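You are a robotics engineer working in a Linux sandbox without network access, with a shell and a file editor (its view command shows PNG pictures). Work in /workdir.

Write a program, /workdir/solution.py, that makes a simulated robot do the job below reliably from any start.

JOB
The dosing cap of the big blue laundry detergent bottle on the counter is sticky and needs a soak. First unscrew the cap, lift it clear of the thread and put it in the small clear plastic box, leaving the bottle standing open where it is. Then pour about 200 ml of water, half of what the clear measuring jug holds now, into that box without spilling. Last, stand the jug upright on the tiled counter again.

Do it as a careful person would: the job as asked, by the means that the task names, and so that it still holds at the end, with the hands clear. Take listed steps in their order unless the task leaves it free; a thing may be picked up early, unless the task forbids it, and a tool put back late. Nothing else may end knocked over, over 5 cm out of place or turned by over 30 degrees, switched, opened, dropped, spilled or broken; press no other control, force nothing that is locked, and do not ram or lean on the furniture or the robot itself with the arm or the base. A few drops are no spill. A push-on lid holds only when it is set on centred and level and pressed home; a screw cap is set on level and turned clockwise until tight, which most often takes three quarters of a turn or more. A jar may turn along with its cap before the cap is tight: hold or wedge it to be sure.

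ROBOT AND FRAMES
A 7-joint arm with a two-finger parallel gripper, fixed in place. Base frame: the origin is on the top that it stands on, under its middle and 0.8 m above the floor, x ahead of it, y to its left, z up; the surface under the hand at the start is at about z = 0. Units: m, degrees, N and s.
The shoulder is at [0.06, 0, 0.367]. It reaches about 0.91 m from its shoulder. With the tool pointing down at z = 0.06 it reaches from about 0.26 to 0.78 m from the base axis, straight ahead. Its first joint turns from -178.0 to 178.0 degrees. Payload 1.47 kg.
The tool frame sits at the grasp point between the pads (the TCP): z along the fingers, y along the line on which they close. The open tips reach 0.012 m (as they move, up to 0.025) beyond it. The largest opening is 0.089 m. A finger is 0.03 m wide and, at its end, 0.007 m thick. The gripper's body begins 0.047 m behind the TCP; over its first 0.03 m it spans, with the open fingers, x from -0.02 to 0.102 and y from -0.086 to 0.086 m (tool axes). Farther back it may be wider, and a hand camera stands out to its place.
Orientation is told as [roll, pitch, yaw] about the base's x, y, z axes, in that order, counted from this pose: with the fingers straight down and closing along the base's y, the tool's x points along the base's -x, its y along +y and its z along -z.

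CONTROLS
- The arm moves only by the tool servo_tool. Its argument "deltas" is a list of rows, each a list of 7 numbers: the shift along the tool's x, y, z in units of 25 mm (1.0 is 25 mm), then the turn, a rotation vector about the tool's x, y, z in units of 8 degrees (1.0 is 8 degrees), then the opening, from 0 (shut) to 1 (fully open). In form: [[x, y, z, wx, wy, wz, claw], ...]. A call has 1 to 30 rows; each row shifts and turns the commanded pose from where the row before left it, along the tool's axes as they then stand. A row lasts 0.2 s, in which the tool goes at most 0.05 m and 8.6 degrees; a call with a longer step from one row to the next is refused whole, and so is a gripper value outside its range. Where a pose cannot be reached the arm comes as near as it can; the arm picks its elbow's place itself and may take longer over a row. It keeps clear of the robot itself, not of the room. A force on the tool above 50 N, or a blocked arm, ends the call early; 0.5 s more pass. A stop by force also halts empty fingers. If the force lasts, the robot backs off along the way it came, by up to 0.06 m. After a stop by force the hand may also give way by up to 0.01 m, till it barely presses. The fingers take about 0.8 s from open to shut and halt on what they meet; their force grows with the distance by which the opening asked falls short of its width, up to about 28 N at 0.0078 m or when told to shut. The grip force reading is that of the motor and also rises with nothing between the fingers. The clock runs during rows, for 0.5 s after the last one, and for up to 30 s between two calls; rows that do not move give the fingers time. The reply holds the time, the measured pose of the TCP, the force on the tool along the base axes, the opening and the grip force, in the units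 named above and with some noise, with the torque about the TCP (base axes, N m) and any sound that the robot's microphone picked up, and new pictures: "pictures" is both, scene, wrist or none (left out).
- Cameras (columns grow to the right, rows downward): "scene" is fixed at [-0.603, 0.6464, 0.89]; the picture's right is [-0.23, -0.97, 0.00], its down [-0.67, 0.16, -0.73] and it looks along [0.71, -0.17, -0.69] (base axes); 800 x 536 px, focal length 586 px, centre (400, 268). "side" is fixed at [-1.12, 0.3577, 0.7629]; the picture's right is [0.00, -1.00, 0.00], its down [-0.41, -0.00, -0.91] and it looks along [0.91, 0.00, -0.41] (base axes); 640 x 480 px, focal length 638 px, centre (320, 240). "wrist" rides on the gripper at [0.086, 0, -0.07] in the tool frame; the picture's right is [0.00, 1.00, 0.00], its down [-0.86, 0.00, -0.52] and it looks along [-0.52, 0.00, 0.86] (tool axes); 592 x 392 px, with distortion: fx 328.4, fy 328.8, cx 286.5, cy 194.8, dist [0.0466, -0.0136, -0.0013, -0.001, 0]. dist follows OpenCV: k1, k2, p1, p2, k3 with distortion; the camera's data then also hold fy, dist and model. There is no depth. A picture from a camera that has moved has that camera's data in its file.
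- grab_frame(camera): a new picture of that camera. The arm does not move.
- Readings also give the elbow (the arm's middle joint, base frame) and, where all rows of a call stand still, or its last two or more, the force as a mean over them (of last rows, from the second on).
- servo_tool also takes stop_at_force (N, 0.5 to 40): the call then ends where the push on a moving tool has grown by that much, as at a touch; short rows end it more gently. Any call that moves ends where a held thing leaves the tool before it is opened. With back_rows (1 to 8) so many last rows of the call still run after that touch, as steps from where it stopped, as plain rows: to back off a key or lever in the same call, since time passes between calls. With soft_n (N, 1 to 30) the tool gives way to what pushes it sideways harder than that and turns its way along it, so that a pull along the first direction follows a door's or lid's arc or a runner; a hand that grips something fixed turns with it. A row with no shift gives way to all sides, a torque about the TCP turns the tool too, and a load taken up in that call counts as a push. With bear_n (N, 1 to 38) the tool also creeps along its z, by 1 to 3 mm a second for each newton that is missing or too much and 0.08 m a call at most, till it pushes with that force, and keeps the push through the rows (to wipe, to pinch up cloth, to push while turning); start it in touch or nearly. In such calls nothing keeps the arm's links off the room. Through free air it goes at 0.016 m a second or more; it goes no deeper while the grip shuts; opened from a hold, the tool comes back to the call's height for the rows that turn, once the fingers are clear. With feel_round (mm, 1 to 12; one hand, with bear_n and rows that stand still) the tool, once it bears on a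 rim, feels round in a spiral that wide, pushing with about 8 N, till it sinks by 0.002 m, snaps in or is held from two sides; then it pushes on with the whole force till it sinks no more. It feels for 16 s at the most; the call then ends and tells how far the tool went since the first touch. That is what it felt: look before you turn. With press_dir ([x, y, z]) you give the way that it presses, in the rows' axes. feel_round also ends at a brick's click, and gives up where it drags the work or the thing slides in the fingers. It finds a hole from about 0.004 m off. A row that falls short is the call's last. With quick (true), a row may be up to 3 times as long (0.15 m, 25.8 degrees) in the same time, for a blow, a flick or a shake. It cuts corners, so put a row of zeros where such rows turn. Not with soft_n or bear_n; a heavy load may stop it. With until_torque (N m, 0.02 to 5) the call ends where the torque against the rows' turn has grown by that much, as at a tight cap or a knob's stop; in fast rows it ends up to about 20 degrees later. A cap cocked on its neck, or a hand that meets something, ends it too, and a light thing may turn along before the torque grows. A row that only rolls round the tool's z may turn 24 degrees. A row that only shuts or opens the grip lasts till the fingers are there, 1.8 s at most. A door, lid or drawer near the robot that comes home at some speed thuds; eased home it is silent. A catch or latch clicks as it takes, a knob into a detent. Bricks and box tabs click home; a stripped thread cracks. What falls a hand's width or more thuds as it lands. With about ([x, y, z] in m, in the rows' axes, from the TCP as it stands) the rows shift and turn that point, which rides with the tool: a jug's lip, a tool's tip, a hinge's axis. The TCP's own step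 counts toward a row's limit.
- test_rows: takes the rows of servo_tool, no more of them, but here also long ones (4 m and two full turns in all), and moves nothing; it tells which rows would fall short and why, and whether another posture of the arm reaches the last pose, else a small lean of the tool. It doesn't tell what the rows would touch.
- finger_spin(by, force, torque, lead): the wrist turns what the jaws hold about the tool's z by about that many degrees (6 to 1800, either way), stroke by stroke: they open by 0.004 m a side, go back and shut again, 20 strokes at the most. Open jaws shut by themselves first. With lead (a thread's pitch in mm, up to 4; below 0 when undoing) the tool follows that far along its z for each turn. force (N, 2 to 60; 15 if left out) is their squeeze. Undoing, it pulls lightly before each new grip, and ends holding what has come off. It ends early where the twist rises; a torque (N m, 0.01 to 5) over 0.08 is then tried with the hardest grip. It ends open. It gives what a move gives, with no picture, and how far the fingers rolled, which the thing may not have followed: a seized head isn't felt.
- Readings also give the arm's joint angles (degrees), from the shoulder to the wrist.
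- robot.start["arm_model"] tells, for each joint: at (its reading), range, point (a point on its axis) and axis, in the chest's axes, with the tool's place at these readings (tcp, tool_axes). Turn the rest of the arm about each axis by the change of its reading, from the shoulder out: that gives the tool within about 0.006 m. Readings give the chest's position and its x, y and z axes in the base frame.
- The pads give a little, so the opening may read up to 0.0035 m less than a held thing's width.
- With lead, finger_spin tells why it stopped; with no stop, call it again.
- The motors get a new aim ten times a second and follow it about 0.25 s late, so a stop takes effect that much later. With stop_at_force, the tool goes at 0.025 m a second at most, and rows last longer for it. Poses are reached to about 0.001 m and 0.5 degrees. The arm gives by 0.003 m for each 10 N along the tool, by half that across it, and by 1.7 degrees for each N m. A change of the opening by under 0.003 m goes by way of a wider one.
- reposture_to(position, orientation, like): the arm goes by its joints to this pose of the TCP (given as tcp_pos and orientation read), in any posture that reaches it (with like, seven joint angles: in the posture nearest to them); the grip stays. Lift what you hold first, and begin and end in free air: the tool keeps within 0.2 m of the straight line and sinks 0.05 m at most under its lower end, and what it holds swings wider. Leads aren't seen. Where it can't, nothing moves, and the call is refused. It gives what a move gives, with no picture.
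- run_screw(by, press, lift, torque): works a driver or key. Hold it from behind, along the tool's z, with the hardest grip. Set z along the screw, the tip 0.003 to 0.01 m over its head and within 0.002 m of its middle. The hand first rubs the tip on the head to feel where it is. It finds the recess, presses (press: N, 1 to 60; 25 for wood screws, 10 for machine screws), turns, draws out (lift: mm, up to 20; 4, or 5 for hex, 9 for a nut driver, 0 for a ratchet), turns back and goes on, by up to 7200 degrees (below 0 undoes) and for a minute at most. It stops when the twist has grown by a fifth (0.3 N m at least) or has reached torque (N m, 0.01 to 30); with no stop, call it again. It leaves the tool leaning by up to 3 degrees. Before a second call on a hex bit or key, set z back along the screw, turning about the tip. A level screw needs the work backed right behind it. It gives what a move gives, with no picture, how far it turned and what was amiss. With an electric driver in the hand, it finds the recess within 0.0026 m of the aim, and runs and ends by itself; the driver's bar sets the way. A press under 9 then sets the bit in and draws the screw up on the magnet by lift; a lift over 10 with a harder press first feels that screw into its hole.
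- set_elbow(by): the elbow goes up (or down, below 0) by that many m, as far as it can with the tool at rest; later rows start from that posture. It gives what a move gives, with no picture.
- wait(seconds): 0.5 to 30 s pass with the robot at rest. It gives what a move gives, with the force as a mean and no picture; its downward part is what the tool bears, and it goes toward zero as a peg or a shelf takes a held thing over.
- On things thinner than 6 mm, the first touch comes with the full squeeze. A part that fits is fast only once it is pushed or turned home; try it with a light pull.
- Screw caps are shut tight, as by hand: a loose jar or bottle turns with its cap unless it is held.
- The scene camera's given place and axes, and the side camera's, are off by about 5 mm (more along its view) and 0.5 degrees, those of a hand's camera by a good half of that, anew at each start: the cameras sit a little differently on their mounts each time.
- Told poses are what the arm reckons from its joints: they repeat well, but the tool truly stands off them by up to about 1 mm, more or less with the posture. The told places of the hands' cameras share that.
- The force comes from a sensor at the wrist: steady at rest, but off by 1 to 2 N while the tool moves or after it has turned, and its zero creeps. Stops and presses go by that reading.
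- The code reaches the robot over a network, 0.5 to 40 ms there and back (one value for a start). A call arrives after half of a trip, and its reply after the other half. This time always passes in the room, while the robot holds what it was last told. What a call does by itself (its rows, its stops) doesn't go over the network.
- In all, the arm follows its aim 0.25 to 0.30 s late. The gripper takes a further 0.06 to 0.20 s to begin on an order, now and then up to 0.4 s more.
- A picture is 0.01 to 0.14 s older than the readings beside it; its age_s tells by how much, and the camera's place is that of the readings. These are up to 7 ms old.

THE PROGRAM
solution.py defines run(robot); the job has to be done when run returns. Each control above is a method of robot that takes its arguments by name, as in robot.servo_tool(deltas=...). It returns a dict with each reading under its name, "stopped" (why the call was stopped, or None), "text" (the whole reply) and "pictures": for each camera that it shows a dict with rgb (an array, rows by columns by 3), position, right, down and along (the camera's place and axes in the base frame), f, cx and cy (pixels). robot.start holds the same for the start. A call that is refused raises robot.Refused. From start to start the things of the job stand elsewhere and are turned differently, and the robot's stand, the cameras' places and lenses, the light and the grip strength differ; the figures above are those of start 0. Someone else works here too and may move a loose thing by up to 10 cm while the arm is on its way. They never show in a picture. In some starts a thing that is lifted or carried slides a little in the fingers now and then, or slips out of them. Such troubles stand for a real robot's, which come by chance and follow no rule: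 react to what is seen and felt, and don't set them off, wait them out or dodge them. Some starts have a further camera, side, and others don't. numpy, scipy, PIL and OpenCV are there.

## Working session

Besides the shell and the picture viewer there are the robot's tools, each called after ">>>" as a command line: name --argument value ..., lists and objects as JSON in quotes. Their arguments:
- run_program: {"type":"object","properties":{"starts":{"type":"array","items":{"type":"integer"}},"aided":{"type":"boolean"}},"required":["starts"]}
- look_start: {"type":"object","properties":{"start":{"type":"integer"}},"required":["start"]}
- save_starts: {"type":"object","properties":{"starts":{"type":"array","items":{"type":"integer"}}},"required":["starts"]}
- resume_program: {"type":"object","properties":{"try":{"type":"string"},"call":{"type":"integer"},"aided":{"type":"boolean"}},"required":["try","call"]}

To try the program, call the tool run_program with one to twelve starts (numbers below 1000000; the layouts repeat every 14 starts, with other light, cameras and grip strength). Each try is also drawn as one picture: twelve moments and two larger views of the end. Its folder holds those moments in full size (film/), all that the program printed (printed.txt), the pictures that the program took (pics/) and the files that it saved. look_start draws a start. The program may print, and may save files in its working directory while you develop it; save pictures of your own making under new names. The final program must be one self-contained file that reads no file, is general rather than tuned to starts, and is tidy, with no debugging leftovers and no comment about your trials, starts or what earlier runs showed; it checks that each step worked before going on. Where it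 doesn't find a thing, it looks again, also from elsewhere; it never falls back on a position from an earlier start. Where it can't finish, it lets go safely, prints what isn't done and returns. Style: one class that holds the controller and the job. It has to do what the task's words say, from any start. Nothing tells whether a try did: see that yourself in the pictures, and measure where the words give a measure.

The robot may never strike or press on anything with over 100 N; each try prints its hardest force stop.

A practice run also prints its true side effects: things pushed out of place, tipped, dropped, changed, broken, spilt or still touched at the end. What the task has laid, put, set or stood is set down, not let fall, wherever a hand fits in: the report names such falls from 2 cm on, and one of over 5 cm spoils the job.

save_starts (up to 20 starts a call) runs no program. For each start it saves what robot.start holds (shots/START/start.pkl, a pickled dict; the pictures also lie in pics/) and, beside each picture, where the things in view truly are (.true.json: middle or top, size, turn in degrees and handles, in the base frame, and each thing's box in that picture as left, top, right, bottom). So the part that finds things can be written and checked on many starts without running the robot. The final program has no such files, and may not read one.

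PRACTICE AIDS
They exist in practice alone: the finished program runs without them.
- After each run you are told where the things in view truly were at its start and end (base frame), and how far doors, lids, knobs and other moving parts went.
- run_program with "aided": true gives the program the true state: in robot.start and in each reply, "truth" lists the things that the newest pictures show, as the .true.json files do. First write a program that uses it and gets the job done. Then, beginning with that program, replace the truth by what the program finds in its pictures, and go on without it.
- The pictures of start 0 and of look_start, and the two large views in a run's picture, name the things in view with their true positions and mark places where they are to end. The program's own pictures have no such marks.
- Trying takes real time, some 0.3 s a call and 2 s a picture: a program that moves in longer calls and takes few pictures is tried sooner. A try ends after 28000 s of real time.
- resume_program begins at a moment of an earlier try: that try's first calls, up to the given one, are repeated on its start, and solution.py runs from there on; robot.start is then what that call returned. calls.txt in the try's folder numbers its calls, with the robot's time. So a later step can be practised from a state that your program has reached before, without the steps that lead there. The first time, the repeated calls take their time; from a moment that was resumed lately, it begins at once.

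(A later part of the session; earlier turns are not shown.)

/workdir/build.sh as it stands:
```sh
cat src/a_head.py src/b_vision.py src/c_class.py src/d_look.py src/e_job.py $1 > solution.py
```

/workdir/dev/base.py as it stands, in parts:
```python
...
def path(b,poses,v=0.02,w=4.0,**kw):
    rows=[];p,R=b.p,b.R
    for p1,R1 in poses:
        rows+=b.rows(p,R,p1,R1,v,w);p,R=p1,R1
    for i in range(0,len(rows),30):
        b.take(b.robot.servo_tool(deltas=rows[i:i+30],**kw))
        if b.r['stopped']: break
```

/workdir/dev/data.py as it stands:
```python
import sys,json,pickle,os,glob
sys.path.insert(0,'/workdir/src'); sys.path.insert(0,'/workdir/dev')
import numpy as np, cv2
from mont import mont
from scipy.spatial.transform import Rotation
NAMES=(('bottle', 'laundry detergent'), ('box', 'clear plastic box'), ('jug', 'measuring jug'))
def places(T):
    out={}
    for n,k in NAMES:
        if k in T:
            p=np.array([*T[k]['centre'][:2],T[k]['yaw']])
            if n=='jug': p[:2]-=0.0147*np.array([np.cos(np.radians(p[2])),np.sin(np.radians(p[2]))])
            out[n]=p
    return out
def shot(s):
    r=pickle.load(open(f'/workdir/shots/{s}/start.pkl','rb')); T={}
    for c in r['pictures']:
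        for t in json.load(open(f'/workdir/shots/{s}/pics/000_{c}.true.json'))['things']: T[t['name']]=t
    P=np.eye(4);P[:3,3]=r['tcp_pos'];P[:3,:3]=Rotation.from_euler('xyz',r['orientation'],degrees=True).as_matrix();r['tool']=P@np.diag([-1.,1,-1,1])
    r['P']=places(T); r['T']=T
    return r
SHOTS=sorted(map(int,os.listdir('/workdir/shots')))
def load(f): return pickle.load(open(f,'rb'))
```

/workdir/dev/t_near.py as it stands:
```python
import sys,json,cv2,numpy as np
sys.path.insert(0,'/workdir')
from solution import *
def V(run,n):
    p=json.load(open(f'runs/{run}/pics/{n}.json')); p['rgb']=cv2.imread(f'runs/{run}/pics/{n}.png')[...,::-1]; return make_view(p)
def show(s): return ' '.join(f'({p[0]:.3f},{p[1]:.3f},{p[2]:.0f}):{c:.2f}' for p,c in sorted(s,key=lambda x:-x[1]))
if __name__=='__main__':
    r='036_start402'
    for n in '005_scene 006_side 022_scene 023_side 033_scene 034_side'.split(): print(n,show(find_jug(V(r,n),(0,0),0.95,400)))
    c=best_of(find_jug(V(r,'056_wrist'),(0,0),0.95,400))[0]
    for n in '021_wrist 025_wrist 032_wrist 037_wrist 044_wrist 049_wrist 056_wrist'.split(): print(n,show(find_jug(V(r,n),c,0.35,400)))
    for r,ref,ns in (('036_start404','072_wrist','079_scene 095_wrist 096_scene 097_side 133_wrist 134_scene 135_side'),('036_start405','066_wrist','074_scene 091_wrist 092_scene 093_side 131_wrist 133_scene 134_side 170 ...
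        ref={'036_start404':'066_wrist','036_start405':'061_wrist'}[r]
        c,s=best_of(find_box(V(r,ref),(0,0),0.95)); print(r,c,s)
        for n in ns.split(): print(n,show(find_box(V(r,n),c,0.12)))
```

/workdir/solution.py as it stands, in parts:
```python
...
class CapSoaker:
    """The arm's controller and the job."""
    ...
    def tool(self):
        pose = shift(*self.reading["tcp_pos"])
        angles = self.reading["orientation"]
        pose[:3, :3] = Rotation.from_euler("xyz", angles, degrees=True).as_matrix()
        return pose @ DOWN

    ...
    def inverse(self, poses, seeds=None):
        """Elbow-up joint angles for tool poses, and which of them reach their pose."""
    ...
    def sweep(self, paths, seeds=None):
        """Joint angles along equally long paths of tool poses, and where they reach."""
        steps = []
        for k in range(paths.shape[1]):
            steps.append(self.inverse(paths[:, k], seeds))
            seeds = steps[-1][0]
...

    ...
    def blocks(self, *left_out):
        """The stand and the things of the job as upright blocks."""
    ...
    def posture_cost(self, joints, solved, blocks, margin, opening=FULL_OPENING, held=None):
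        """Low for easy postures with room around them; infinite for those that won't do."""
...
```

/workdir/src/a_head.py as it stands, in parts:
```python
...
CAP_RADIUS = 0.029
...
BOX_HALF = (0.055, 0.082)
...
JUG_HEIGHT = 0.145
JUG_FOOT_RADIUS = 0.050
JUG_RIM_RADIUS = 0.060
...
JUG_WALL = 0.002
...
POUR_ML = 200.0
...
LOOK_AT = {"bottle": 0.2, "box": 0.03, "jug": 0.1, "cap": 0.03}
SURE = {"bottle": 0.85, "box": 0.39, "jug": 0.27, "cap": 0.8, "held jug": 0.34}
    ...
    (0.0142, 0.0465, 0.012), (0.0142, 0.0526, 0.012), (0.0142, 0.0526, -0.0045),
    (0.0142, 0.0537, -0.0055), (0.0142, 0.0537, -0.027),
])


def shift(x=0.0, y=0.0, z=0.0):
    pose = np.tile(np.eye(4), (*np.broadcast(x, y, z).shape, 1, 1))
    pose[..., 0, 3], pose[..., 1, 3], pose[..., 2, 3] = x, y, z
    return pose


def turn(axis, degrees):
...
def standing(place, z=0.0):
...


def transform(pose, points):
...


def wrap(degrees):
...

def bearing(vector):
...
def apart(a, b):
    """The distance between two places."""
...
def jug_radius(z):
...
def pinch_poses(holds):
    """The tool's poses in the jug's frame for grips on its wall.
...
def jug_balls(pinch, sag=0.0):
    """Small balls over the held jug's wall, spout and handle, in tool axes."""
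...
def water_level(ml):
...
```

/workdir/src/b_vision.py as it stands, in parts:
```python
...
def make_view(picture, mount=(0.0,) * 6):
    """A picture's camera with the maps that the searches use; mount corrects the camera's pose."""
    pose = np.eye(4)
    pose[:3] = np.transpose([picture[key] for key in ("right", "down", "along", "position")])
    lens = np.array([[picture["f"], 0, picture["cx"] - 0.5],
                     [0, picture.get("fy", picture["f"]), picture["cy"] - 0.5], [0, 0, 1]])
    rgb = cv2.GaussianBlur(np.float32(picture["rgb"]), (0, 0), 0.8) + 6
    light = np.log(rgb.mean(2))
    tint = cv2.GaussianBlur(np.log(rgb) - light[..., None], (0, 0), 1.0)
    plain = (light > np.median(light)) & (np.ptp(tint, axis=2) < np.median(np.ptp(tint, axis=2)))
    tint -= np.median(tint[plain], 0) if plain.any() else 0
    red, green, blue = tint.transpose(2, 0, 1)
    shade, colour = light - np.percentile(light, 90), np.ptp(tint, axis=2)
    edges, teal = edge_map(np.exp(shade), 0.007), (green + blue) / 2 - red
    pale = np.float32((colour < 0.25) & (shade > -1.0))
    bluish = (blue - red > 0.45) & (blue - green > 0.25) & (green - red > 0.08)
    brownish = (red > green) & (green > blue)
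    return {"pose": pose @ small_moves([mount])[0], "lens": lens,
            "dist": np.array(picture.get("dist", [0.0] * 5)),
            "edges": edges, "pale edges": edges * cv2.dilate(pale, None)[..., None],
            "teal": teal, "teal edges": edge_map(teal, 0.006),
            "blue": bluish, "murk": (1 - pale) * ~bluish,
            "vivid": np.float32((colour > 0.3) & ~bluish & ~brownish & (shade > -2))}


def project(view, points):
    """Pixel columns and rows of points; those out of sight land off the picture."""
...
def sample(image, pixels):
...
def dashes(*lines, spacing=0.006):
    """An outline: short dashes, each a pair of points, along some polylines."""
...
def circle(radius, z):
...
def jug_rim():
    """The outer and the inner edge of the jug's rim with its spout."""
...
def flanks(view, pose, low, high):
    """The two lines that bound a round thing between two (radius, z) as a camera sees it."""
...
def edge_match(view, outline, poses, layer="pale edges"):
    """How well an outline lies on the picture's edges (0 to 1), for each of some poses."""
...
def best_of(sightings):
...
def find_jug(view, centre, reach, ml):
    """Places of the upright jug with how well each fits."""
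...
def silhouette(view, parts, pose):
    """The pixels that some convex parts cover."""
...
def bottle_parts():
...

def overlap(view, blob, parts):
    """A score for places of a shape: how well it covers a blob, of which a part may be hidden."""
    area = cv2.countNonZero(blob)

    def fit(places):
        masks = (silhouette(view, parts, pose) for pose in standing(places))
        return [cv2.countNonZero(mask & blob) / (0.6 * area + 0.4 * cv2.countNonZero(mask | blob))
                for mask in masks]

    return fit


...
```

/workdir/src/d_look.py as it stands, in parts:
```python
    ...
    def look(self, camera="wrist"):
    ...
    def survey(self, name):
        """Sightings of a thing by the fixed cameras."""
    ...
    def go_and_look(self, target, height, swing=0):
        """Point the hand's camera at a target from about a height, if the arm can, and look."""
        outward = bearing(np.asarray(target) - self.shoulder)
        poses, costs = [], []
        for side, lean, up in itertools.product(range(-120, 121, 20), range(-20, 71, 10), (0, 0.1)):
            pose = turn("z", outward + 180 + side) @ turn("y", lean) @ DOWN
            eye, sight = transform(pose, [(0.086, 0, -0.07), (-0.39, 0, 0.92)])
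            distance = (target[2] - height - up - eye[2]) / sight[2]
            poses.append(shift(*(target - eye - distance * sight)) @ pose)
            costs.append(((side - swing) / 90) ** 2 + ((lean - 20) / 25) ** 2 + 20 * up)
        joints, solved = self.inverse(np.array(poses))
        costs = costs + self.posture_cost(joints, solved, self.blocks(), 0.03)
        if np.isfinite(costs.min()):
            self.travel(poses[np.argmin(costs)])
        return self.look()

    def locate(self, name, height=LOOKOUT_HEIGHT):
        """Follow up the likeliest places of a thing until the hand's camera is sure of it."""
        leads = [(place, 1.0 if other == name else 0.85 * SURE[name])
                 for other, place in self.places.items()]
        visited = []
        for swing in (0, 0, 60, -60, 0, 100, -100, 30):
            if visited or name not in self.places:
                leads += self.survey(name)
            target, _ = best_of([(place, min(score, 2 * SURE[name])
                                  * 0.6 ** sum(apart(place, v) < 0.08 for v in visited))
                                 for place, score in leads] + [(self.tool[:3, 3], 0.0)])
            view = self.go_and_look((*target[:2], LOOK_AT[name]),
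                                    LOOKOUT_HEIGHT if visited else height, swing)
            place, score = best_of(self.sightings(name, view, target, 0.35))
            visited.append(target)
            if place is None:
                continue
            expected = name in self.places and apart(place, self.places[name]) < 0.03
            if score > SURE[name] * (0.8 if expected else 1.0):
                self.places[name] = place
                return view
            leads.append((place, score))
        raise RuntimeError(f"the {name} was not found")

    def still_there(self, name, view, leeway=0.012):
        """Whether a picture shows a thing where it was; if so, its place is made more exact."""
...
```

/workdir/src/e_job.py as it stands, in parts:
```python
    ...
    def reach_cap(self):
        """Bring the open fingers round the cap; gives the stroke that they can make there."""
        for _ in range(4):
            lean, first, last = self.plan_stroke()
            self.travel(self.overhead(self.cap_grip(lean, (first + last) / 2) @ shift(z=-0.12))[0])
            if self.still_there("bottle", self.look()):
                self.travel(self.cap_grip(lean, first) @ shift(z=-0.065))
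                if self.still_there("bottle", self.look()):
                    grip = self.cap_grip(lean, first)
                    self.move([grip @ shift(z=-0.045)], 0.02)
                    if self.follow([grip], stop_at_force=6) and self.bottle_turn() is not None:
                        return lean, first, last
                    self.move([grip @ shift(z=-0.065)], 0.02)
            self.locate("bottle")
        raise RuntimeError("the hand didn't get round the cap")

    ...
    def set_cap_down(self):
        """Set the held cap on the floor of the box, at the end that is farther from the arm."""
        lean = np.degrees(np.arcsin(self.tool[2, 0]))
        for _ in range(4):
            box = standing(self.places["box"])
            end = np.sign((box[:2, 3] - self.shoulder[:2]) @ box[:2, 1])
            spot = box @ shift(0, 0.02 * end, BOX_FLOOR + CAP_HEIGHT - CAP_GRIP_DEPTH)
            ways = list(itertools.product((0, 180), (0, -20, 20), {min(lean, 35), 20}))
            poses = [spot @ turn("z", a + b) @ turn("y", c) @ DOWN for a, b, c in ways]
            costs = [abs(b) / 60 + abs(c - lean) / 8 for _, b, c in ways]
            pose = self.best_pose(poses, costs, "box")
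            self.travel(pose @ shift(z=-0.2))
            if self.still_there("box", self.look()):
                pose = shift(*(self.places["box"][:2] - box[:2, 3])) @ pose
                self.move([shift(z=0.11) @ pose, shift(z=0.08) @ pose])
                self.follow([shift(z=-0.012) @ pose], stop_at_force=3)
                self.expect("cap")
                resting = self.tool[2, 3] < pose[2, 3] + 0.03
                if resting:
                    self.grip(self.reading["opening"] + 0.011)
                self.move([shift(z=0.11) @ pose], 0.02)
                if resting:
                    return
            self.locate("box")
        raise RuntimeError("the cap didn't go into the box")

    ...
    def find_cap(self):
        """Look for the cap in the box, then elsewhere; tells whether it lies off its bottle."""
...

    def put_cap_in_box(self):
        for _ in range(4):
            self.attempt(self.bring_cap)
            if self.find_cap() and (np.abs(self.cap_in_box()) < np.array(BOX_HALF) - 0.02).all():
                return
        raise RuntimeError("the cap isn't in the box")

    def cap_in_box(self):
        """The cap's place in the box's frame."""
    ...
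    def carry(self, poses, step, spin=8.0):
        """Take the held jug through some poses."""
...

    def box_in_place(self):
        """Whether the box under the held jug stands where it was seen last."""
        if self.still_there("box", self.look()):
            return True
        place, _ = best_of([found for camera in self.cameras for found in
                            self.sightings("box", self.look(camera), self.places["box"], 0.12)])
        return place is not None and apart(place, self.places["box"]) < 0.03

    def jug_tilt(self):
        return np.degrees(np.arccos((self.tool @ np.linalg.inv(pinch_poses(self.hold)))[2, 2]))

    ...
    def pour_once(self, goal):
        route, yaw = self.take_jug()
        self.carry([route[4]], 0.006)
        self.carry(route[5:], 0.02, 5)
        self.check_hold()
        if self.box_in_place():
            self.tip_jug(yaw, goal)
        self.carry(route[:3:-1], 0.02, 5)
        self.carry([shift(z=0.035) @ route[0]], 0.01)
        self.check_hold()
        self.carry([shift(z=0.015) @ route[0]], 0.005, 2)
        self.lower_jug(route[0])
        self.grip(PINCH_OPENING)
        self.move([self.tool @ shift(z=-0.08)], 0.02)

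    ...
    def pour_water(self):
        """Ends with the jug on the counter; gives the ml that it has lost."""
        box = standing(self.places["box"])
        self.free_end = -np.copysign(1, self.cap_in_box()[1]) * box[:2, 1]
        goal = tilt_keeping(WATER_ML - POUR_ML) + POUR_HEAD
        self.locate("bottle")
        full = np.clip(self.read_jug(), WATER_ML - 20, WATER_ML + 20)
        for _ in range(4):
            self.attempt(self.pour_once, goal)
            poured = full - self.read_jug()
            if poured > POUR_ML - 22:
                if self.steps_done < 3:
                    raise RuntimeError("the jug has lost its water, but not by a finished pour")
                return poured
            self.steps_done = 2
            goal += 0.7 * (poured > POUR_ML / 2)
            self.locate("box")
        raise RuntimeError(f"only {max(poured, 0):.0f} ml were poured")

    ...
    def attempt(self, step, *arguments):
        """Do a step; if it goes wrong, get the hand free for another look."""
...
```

```bash
cd /workdir; cat > dev/t_j402.py <<'E'
import sys; sys.path.insert(0,'dev')
from t_near import *
r='036_start402'; ims=[]
for n in '021_wrist 025_wrist 056_wrist 117_wrist'.split():
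    v=V(r,n); p,s=best_of(find_jug(v,(0.2,0.14),0.1,400)); level=water_level(400)
    parts=[circle(JUG_RIM_RADIUS-0.0005,JUG_HEIGHT),circle(JUG_FOOT_RADIUS,0.002),circle(jug_radius(level)-JUG_WALL,level)]+flanks(v,standing(p),(JUG_FOOT_RADIUS,0),(JUG_RIM_RADIUS,JUG_HEIGHT))
    print(n,p,round(s,2),v['pose'][:3,3],[[round(float(edge_match(v,dashes(q),standing(p)[None],l)[0]),2) for q in parts] for l in ('pale edges','edges')])
    im=cv2.imread(f'runs/{r}/pics/{n}.png'); c=project(v,np.r_[p[:2],0.08]).astype(int); h=75 if n!='117_wrist' else 130
    x0,y0=max(c[0]-h,0),max(c[1]-h,0)
    k=450/(2*h)
    im=cv2.resize(im[y0:y0+2*h,x0:x0+2*h],(450,450),interpolation=cv2.INTER_CUBIC); o=im.copy()
    for q in parts:
        for u in project(v,transform(standing(p),dashes(q)[:,0])): cv2.circle(o,(int((u[0]+.5-x0)*k),int((u[1]+.5-y0)*k)),1,(0,0,255),-1)
    ims.append(np.vstack([im,o]))
cv2.imwrite('dev/j402.png',np.hstack(ims))
E
python3 dev/t_j402.py
python3 - <<'E'
import glob,re
# looks used by each locate
from collections import Counter
C=Counter()
for f in sorted(glob.glob('/workdir/runs/0[23]*/log.txt')):
    if int(f.split('/')[3][:3])<22: continue
    n=0;sc=[]
    for l in open(f):
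        if l.startswith('sightings') and '0.350' in l.split('->')[0]:
            n+=1; s=re.findall(r'\) (\d\.\d+)\)',l.split('->')[1].split('|')[0]); sc.append(max(map(float,s)) if s else 0)
        if l.startswith('locate'):
            name=l.split()[1]; C[name,n]+=1
            if n>1: print(f.split('/')[3],int(f.split('start')[1].split('/')[0])%14,l.split('->')[0],sc)
            n=0;sc=[]
print(sorted(C.items()))
E
```

```text
021_wrist [0.20215 0.13895 6.     ] 0.21 [0.3361 0.2563 0.5293] [[0.28, 0.16, 0.24, 0.01, 0.03], [0.28, 0.16, 0.24, 0.01, 0.03]]
025_wrist [0.20195 0.1402  4.5    ] 0.2 [0.336  0.2563 0.5293] [[0.25, 0.22, 0.19, 0.02, 0.23], [0.25, 0.22, 0.19, 0.02, 0.23]]
056_wrist [0.2019  0.13845 6.75   ] 0.48 [0.2085 0.1088 0.5549] [[0.18, 0.55, 0.63], [0.18, 0.55, 0.63]]
117_wrist [0.201   0.14025 6.     ] 0.4 [0.2209 0.1089 0.3834] [[0.22, 0.41, 0.58], [0.22, 0.41, 0.58]]
022_start220 10 locate jug  [0.127, 0.158, 0.357]
023_start6 6 locate box  [0.318, 0.314, 0.275, 0.276, 0.25, 0.501]
023_start6 6 locate jug 0.280  [0.28, 0.265, 0.285, 0.486]
024_start11 11 locate cap  [0, 0.512, 0.792, 0.782, 0, 0.803]
024_start7 7 locate box 0.280  [0.677, 0.703, 0, 0, 0.69, 0.696, 0.666, 0, 0.487]
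024_start7 7 locate bottle  [0.663, 0.708, 0, 0, 0.689, 0.689, 0.676, 0, 0.968]
024_start7 7 locate bottle  [0.678, 0.696, 0, 0, 0.689, 0.693, 0.68, 0, 0.968]
025_start10 10 locate jug  [0.195, 0.191, 0.142, 0.158, 0.221, 0.357]
028_start311 3 locate box 0.280  [0.446, 0.465]
032_start309 1 locate box 0.280  [0, 0, 0, 0, 0, 0, 0, 0, 0.502]
033_start314 6 locate box 0.280  [0, 0, 0, 0, 0, 0, 0, 0, 0.465]
033_start318 10 locate jug  [0.161, 0.156, 0.353]
035_start309 1 locate box 0.280  [0, 0, 0, 0, 0, 0, 0, 0, 0.531]
[(('bottle', 1), 147), (('bottle', 9), 2), (('box', 1), 158), (('box', 2), 1), (('box', 6), 1), (('box', 9), 4), (('cap', 1), 16), (('cap', 6), 1), (('jug', 1), 186), (('jug', 3), 2), (('jug', 4), 1), (('jug', 6), 1)]
```

View /workdir/dev/j402.png

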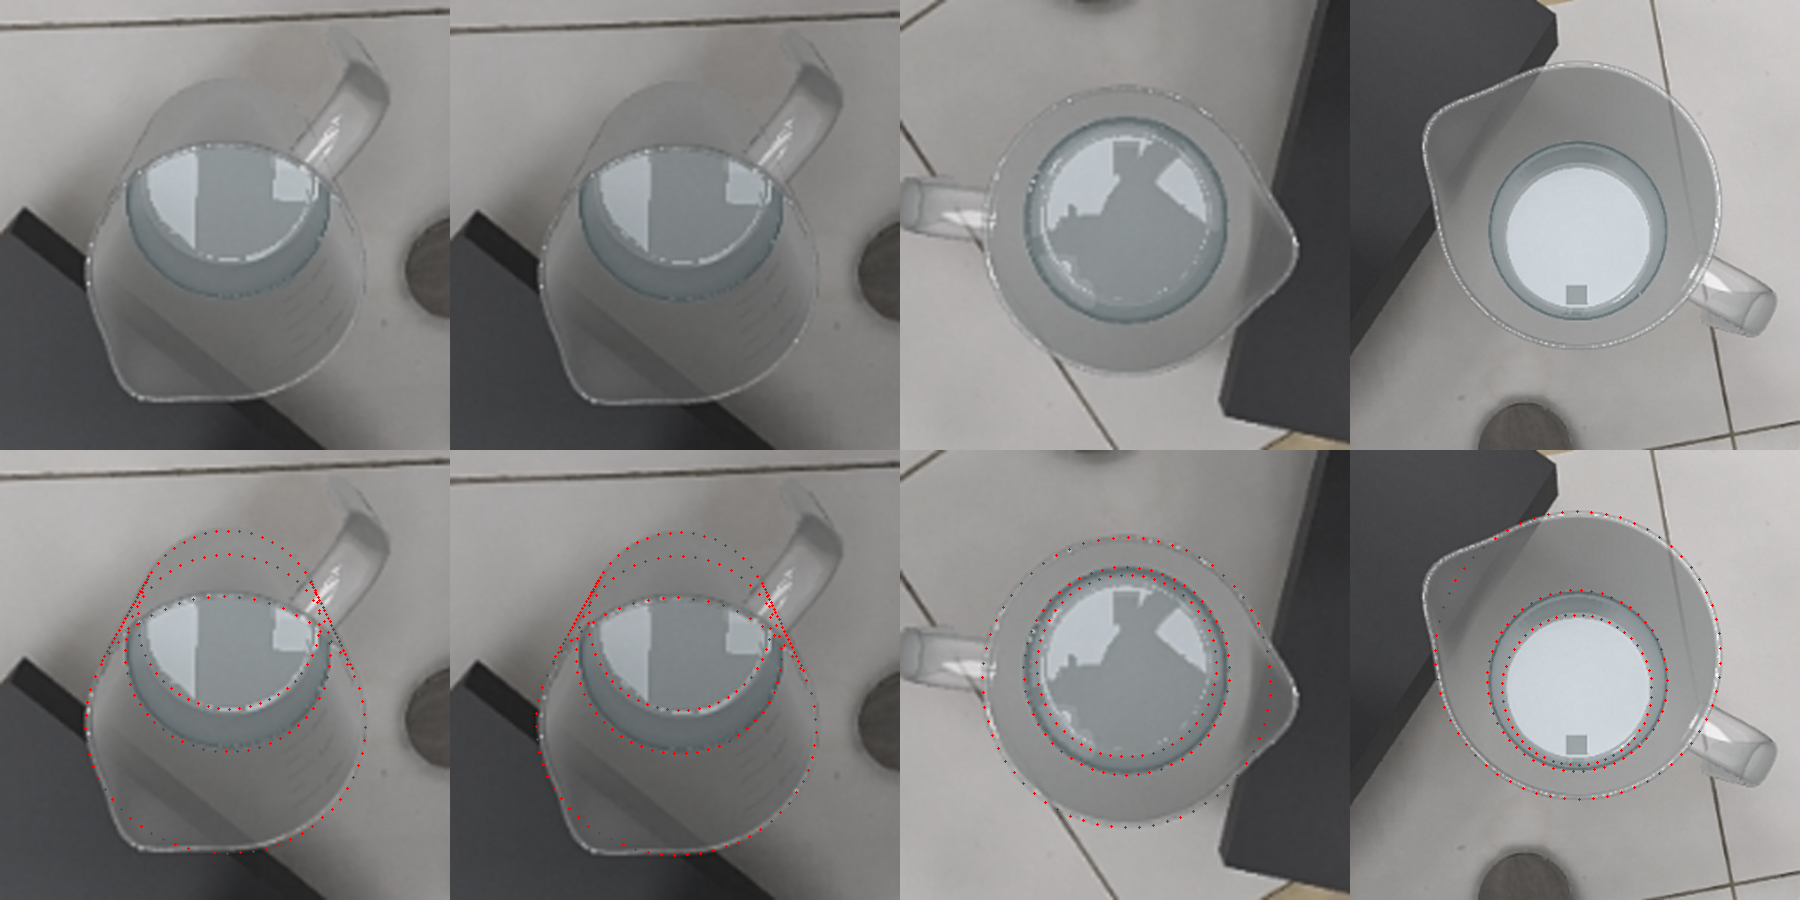

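```bash
cd /workdir; cp solution.py dev/solution_036.py; cp -r src dev/src_036; python3 - <<'E'
import re
def sub(f,a,b):
    s=open(f).read(); assert s.count(a)==1,(f,a,s.count(a)); open(f,'w').write(s.replace(a,b))
sub('src/d_look.py','''            costs.append(((side - swing) / 90) ** 2 + ((lean - 20) / 25) ** 2 + 20 * up)''',
'''            slant = max((lean - 20) / 25, (20 - lean) / 10)
            costs.append(((side - swing) / 90) ** 2 + slant ** 2 + 20 * up)''')
sub('src/d_look.py','''        visited = []
        for swing in (0, 0, 60, -60, 0, 100, -100, 30):
            if visited or name not in self.places:
                leads += self.survey(name)
            target, _ = best_of([(place, min(score, 2 * SURE[name])
                                  * 0.6 ** sum(apart(place, v) < 0.08 for v in visited))
                                 for place, score in leads] + [(self.tool[:3, 3], 0.0)])
''','''        visited = []

        def visits(place):
            return sum(apart(place, other) < 0.08 for other in visited)

        for _ in range(12):
            if visited or name not in self.places:
                leads += self.survey(name)
            target, _ = best_of([(place, min(score, 2 * SURE[name]) * 0.6 ** visits(place))
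                                 for place, score in leads] + [(self.tool[:3, 3], 0.0)])
            swing = (0, 100, -100, 50, -50)[visits(target) % 5]
''')
sub('src/b_vision.py','''def overlap(view, blob, parts):''','''def jug_parts():
    handle = list(itertools.product((0.055, 0.1), (-0.011, 0.011), (0.03, 0.135)))
    return [np.vstack([circle(JUG_FOOT_RADIUS, 0), jug_rim()[:, 0]])[::3], handle]


def overlap(view, blob, parts):''')
s=open('src/e_job.py').read()
a=s.index('    def box_in_place(self):'); b=s.index('    def jug_tilt(self):')
s=s[:a]+'''    def sidesteps(self, jug, view):
        """Poses near the held jug's from which the hand's camera sees the cap, the best first."""
        steps = np.array(list(itertools.product(*[np.linspace(-0.15, 0.15, 7)] * 2, (0, 35, -35))))
        ways = np.stack([shift(*share * steps.T[:2]) @ jug @ turn("z", share * steps[:, 2])
                         for share in (0.25, 0.5, 0.75, 1.0)], 1)
        pinch = pinch_poses(self.hold)
        joints, solved = self.sweep(ways @ pinch, np.tile(self.joints, (len(ways), 1)))
        costs = self.posture_cost(joints, solved, self.blocks("jug"), 0.012, 0.0,
                                  jug_balls(pinch, 0.01)).max(1)
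        costs += np.linalg.norm(steps / (0.1, 0.1, 50), axis=1)
        cap = transform(standing(self.places["cap"]), circle(1.5 * CAP_RADIUS, LOOK_AT["cap"]))
        for k, aside in enumerate(ways[:, -1]):
            there = {**view, "pose": aside @ np.linalg.inv(jug) @ view["pose"]}
            hidden = (silhouette(there, jug_parts(), aside)
                      | silhouette(there, [SHUT_FINGERS], aside @ pinch)
                      | silhouette(there, bottle_parts(), standing(self.places["bottle"])))
            costs[k] -= 20 * sample(1 - hidden, project(there, cap)).mean()
        return [ways[k, -1] for k in np.argsort(costs) if np.isfinite(costs[k])]

    def box_in_place(self, jug):
        """Whether the box under the held jug, or the cap in it, is seen where it was."""
        def shown(view):
            return self.still_there("box", view) or self.still_there("cap", view, 0.015)

        view = self.look()
        if shown(view):
            return True
        for aside in self.sidesteps(jug, view)[:2]:
            self.carry([aside], 0.02, 5)
            view = self.look()
            self.carry([jug], 0.02, 5)
            if shown(view):
                return True
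        return False

'''+s[b:]
open('src/e_job.py','w').write(s)
sub('src/e_job.py','''        if self.box_in_place():''','''        if self.box_in_place(route[-1]):''')
sub('src/e_job.py','''        box = standing(self.places["box"])
        self.free_end = -np.copysign(1, self.cap_in_box()[1]) * box[:2, 1]
        goal = tilt''','''        goal = tilt''')
sub('src/e_job.py','''        for _ in range(4):
            self.attempt(self.pour_once, goal)''','''        for _ in range(4):
            box = standing(self.places["box"])
            self.free_end = -np.copysign(1, self.cap_in_box()[1]) * box[:2, 1]
            self.attempt(self.pour_once, goal)''')
sub('src/e_job.py','''            goal += 0.7 * (poured > POUR_ML / 2)
            self.locate("box")''','''            goal += 0.7 * (poured > POUR_ML / 2)
            if not self.see_cap_in_box():
                raise RuntimeError("the cap is no longer in the box")''')
sub('src/e_job.py','''    def put_cap_in_box(self):
        for _ in range(4):
            self.attempt(self.bring_cap)
            if self.find_cap() and (np.abs(self.cap_in_box()) < np.array(BOX_HALF) - 0.02).all():
''','''    def see_cap_in_box(self):
        return self.find_cap() and (np.abs(self.cap_in_box()) < np.array(BOX_HALF) - 0.02).all()

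    def put_cap_in_box(self):
        for _ in range(4):
            self.attempt(self.bring_cap)
            if self.see_cap_in_box():
''')
sub('src/a_head.py','''    (0.0142, 0.0537, -0.0055), (0.0142, 0.0537, -0.027),
])
''','''    (0.0142, 0.0537, -0.0055), (0.0142, 0.0537, -0.027),
])
# Corners of a wedge that covers the shut fingers, in tool axes.
SHUT_FINGERS = [(x, side * y, z) for x in (-0.015, 0.015) for side in (-1, 1)
                for y, z in ((0.015, 0.025), (0.04, -0.047))]
''')
E
sh build.sh; cat > dev/t_side.py <<'E'
import sys,glob,pickle,time; sys.path.insert(0,'/workdir'); sys.path.insert(0,'dev')
from solution import *
import solution_036 as old, solution as new
from data import shot
class R: pass
def make(mod,s):
    r=R(); r.start=shot(s); a=mod.CapSoaker(r); a.places=dict(r.start['P']); return a
print('look poses that change')
for s in range(14):
    for name,h in (('box',.46),('bottle',.46),('jug',.46),('box',.28),('jug',.28),('jug',.24)):
        got=[]
        for mod in (old,new):
            a=make(mod,s)
            if name not in a.places: break
            a.travel=lambda p: got.append(p); a.look=lambda: None
            a.go_and_look((*a.places[name][:2],LOOK_AT[name]),h)
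        if len(got)==2 and not np.allclose(*got):
            print(s,name,h,[(round(np.degrees(np.arcsin(p[2,0]))),p[:3,3].round(2).tolist(),a.inverse(p[None])[0][0].round().astype(int).tolist()) for p in got])
print('sidesteps')
for d in sorted(glob.glob('runs/033*/')+glob.glob('runs/028_start30[67]/')+glob.glob('runs/024_start13/')):
    n=None
    for l in open(d+'log.txt'):
        w=l.split()
        if l.startswith('look ') and w[2]=='wrist': n=int(w[1]); q=list(map(float,l.split(' q ')[1].split()[:7]))
        if l.startswith('box_in_place'): break
    k=pickle.load(open(f'{d}{n:02d}_wrist.pkl','rb'))
    if k['held']!='jug': continue
    s=int(d.split('start')[1][:-1]); a=make(new,s%14); a.places=k['places']; a.reading=dict(a.reading); a.reading['joint angles']=q
    P=pickle.load(open(f'{d}{n-1:02d}.pinch','rb'))[1]
    real=new.pinch_poses; new.pinch_poses=lambda h:P
    v=make_view(k['pic'],k['mount']); jug=k['tool']@np.linalg.inv(P); t=time.time(); S=a.sidesteps(jug,v); t=time.time()-t
    new.pinch_poses=real
    print(d,s%14,len(S),f'{t:.2f}s',[((x[:2,3]-jug[:2,3]).round(2).tolist(),round(wrap(bearing(x[:3,0])-bearing(jug[:3,0]))),project({**v,'pose':x@np.linalg.inv(jug)@v['pose']},np.r_[a.places['cap'][:2],.03]).round().tolist()) for x in S[:2]])
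    if s in (320,321,313):
        im=k['pic']['rgb'][...,::-1].copy(); h=silhouette(v,jug_parts(),jug)|silhouette(v,[SHUT_FINGERS],k['tool'])|silhouette(v,bottle_parts(),standing(a.places['bottle']))
        cv2.drawContours(im,cv2.findContours(h,1,1)[0],-1,(0,0,255),1)
        for x in [jug]+S[:2]: cv2.circle(im,project({**v,'pose':x@np.linalg.inv(jug)@v['pose']},np.r_[a.places['cap'][:2],.03]).astype(int).tolist(),35,(0,255,255) if x is jug else (0,160,0),2)
        cv2.imwrite(f'dev/ss{s}.png',im)
cv2.imwrite('dev/ss.png',np.hstack([cv2.imread(f'dev/ss{s}.png') for s in (320,321,313)]))
E
python3 dev/t_side.py
```

```text
look poses that change
0 jug 0.46 [(10, [0.17, 0.43, 0.46], [75, -14, 0, 113, 0, 72, 0]), (20, [0.18, 0.37, 0.46], [64, -28, 0, 126, 17, 70, -56])]
0 jug 0.28 [(10, [0.16, 0.39, 0.28], [75, -16, 0, 144, 0, 41, 0]), (20, [0.18, 0.36, 0.28], [65, -21, 0, 150, 24, 40, -67])]
0 jug 0.24 [(10, [0.16, 0.38, 0.24], [75, -13, 0, 149, 0, 34, 0]), (20, [0.19, 0.36, 0.24], [66, -16, 0, 153, 29, 33, -72])]
1 jug 0.46 [(0, [0.24, -0.32, 0.46], [-60, -21, 0, 116, 0, 85, 0]), (30, [0.27, -0.17, 0.46], [-16, -30, 0, 125, -25, 102, 122])]
2 jug 0.46 [(10, [0.1, 0.44, 0.46], [83, -16, 0, 114, 4, 72, -21]), (20, [0.12, 0.38, 0.46], [71, -29, 0, 127, 17, 70, -56])]
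2 jug 0.28 [(10, [0.11, 0.39, 0.28], [81, -17, 0, 145, 6, 43, -26]), (20, [0.13, 0.37, 0.28], [73, -23, 0, 152, 24, 40, -67])]
2 jug 0.24 [(10, [0.11, 0.39, 0.24], [81, -14, 0, 150, 7, 35, -28]), (20, [0.14, 0.38, 0.24], [70, -11, 0, 147, 29, 42, -95])]
3 box 0.46 [(10, [0.34, 0.38, 0.46], [54, -9, 0, 107, 0, 71, 0]), (20, [0.29, 0.33, 0.46], [60, -29, 0, 129, -10, 63, 29])]
3 bottle 0.46 [(0, [0.3, 0.17, 0.46], [35, -35, 0, 126, 0, 89, 0]), (30, [0.2, 0.2, 0.46], [81, -36, 0, 129, -25, 105, 124])]
3 box 0.28 [(10, [0.32, 0.35, 0.28], [54, -10, 0, 139, 0, 41, 0]), (20, [0.28, 0.34, 0.28], [63, -18, 0, 148, -24, 39, 67])]
4 jug 0.46 [(0, [0.31, 0.32, 0.46], [52, -15, 0, 111, 0, 84, 0]), (30, [0.31, 0.17, 0.46], [12, -26, 0, 122, 26, 99, -119])]
4 jug 0.28 [(0, [0.26, 0.26, 0.28], [52, -26, 0, 150, 0, 56, 0]), (20, [0.28, 0.21, 0.28], [31, -28, 0, 152, 22, 62, -113])]
4 jug 0.24 [(0, [0.25, 0.24, 0.24], [52, -25, 0, 157, 0, 49, 0]), (30, [0.29, 0.19, 0.24], [20, -18, 0, 152, 32, 62, -131])]
5 box 0.46 [(10, [0.39, 0.21, 0.46], [33, -26, 0, 122, 0, 73, 0]), (20, [0.32, 0.2, 0.46], [51, -34, 0, 129, -20, 82, 81])]
5 bottle 0.46 [(10, [0.13, 0.35, 0.46], [78, -31, 0, 127, 0, 75, 0]), (20, [0.16, 0.32, 0.46], [59, -33, 0, 128, 20, 81, -82])]
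5 jug 0.46 [(0, [0.11, -0.34, 0.46], [-82, -26, 0, 120, 0, 86, 0]), (40, [0.22, -0.14, 0.46], [-6, -35, 0, 130, -29, 113, 132])]
5 box 0.28 [(10, [0.35, 0.19, 0.28], [33, -28, 0, 155, 0, 44, 0]), (20, [0.31, 0.2, 0.28], [50, -29, 0, 155, -25, 53, 92])]
6 box 0.46 [(10, [0.38, -0.35, 0.46], [-48, -10, 0, 108, 0, 71, 0]), (20, [0.35, -0.28, 0.46], [-37, -25, 0, 124, -17, 69, 55])]
6 bottle 0.46 [(0, [0.0, -0.27, 0.46], [-102, -38, 0, 128, 0, 90, 0]), (30, [0.09, -0.25, 0.46], [-63, -27, 0, 122, -20, 108, 137])]
6 box 0.28 [(10, [0.35, -0.32, 0.28], [-48, -11, 0, 140, 0, 41, 0]), (20, [0.35, -0.28, 0.28], [-38, -19, 0, 149, -24, 39, 67])]
7 box 0.46 [(10, [0.38, 0.32, 0.46], [45, -13, 0, 112, 0, 71, 0]), (20, [0.34, 0.26, 0.46], [33, -29, 0, 127, 17, 70, -56])]
7 jug 0.46 [(0, [0.34, 0.17, 0.46], [31, -30, 0, 123, 0, 87, 0]), (30, [0.19, 0.19, 0.46], [81, -36, 0, 129, -23, 107, 128])]
7 box 0.28 [(10, [0.35, 0.29, 0.28], [45, -15, 0, 144, 0, 41, 0]), (20, [0.34, 0.25, 0.28], [35, -23, 0, 152, 24, 40, -67])]
8 box 0.46 [(10, [0.34, 0.38, 0.46], [54, -9, 0, 107, 0, 71, 0]), (20, [0.3, 0.32, 0.46], [48, -29, 0, 129, 10, 63, -29])]
8 bottle 0.46 [(0, [0.36, 0.17, 0.46], [30, -25, 0, 119, 0, 86, 0]), (30, [0.34, 0.07, 0.46], [-9, -28, 0, 124, 26, 99, -119])]
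8 box 0.28 [(10, [0.32, 0.35, 0.28], [54, -10, 0, 139, 0, 41, 0]), (20, [0.32, 0.31, 0.28], [45, -18, 0, 148, 24, 39, -67])]
9 box 0.46 [(10, [0.34, 0.38, 0.46], [54, -9, 0, 107, 0, 71, 0]), (20, [0.29, 0.33, 0.46], [60, -29, 0, 129, -10, 63, 29])]
9 bottle 0.46 [(0, [0.43, 0.07, 0.46], [10, -19, 0, 114, 0, 85, 0]), (20, [0.37, 0.09, 0.46], [32, -29, 0, 124, -20, 90, 103])]
9 box 0.28 [(10, [0.32, 0.35, 0.28], [54, -10, 0, 139, 0, 41, 0]), (20, [0.32, 0.31, 0.28], [45, -18, 0, 148, 24, 39, -67])]
10 jug 0.46 [(0, [0.27, 0.21, 0.46], [44, -35, 0, 126, 0, 89, 0]), (30, [0.28, 0.08, 0.46], [1, -29, 0, 123, 18, 110, -141])]
11 jug 0.46 [(0, [0.27, -0.33, 0.46], [-58, -16, 0, 112, 0, 84, 0]), (30, [0.29, -0.19, 0.46], [-17, -26, 0, 123, -26, 99, 120])]
12 box 0.46 [(10, [0.34, 0.38, 0.46], [54, -9, 0, 107, 0, 71, 0]), (20, [0.3, 0.32, 0.46], [48, -29, 0, 129, 10, 63, -29])]
12 bottle 0.46 [(10, [0.5, 0.04, 0.46], [5, -15, 0, 113, 0, 71, 0]), (20, [0.46, 0.02, 0.46], [-1, -29, 0, 129, 10, 63, -30])]
12 jug 0.46 [(10, [0.47, 0.18, 0.46], [24, -13, 0, 112, 0, 71, 0]), (20, [0.43, 0.14, 0.46], [13, -26, 0, 125, 17, 69, -56])]
12 box 0.28 [(10, [0.32, 0.35, 0.28], [54, -10, 0, 139, 0, 41, 0]), (20, [0.32, 0.31, 0.28], [45, -18, 0, 148, 24, 39, -67])]
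12 jug 0.28 [(10, [0.43, 0.17, 0.28], [26, -14, 0, 142, -6, 42, 26]), (20, [0.41, 0.18, 0.28], [34, -20, 0, 149, -24, 40, 67])]
12 jug 0.24 [(10, [0.43, 0.18, 0.24], [29, -9, 0, 144, -11, 38, 53]), (20, [0.4, 0.18, 0.24], [33, -15, 0, 152, -29, 32, 72])]
13 box 0.46 [(10, [0.34, 0.38, 0.46], [54, -9, 0, 107, 0, 71, 0]), (20, [0.29, 0.33, 0.46], [60, -29, 0, 129, -10, 63, 29])]
13 bottle 0.46 [(10, [0.45, 0.03, 0.46], [5, -26, 0, 123, 0, 73, 0]), (20, [0.42, 0.06, 0.46], [22, -28, 0, 124, -20, 79, 81])]
13 box 0.28 [(10, [0.32, 0.35, 0.28], [54, -10, 0, 139, 0, 41, 0]), (20, [0.28, 0.34, 0.28], [63, -18, 0, 148, -24, 39, 67])]
sidesteps
runs/024_start13/ 13 110 0.22s [([0.15, 0.1], -35, [404.0, 246.0]), ([0.1, 0.15], -35, [402.0, 187.0])]
runs/028_start306/ 12 110 0.20s [([-0.1, 0.05], 0, [280.0, 63.0]), ([-0.1, 0.05], 35, [325.0, 109.0])]
runs/028_start307/ 13 115 0.20s [([0.05, 0.15], -35, [361.0, 216.0]), ([0.0, 0.15], -35, [341.0, 174.0])]
runs/033_start312/ 4 113 0.21s [([0.05, 0.0], 35, [331.0, 71.0]), ([0.1, 0.0], 35, [352.0, 129.0])]
runs/033_start313/ 5 109 0.21s [([0.0, 0.0], 35, [331.0, 82.0]), ([-0.05, 0.0], 35, [350.0, 137.0])]
runs/033_start314/ 6 101 0.29s [([-0.05, 0.0], 0, [220.0, 162.0]), ([0.0, 0.05], 0, [257.0, 89.0])]
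runs/033_start315/ 7 110 0.30s [([0.0, 0.0], 0, [300.0, 62.0]), ([-0.05, 0.0], 0, [358.0, 81.0])]
runs/033_start316/ 8 63 0.30s [([-0.05, -0.05], 0, [216.0, 106.0]), ([-0.05, -0.05], -35, [183.0, 192.0])]
runs/033_start317/ 9 103 0.32s [([0.0, 0.0], 0, [279.0, 71.0]), ([-0.05, 0.0], 0, [306.0, 123.0])]
runs/033_start318/ 10 0 0.26s []
runs/033_start319/ 11 123 0.21s [([0.0, 0.0], 0, [331.0, 119.0]), ([0.0, -0.05], 0, [276.0, 102.0])]
runs/033_start320/ 12 111 0.20s [([-0.15, 0.0], 35, [408.0, 74.0]), ([-0.15, 0.05], 35, [357.0, 120.0])]
runs/033_start321/ 13 119 0.20s [([0.05, 0.15], -35, [362.0, 212.0]), ([0.0, -0.05], 35, [44.0, 69.0])]
runs/033_start322/ 0 95 0.21s [([0.0, 0.0], 0, [231.0, 56.0]), ([0.0, -0.05], 0, [175.0, 55.0])]
runs/033_start323/ 1 118 0.21s [([0.0, 0.0], 0, [277.0, 82.0]), ([-0.05, 0.0], 0, [239.0, 125.0])]
```

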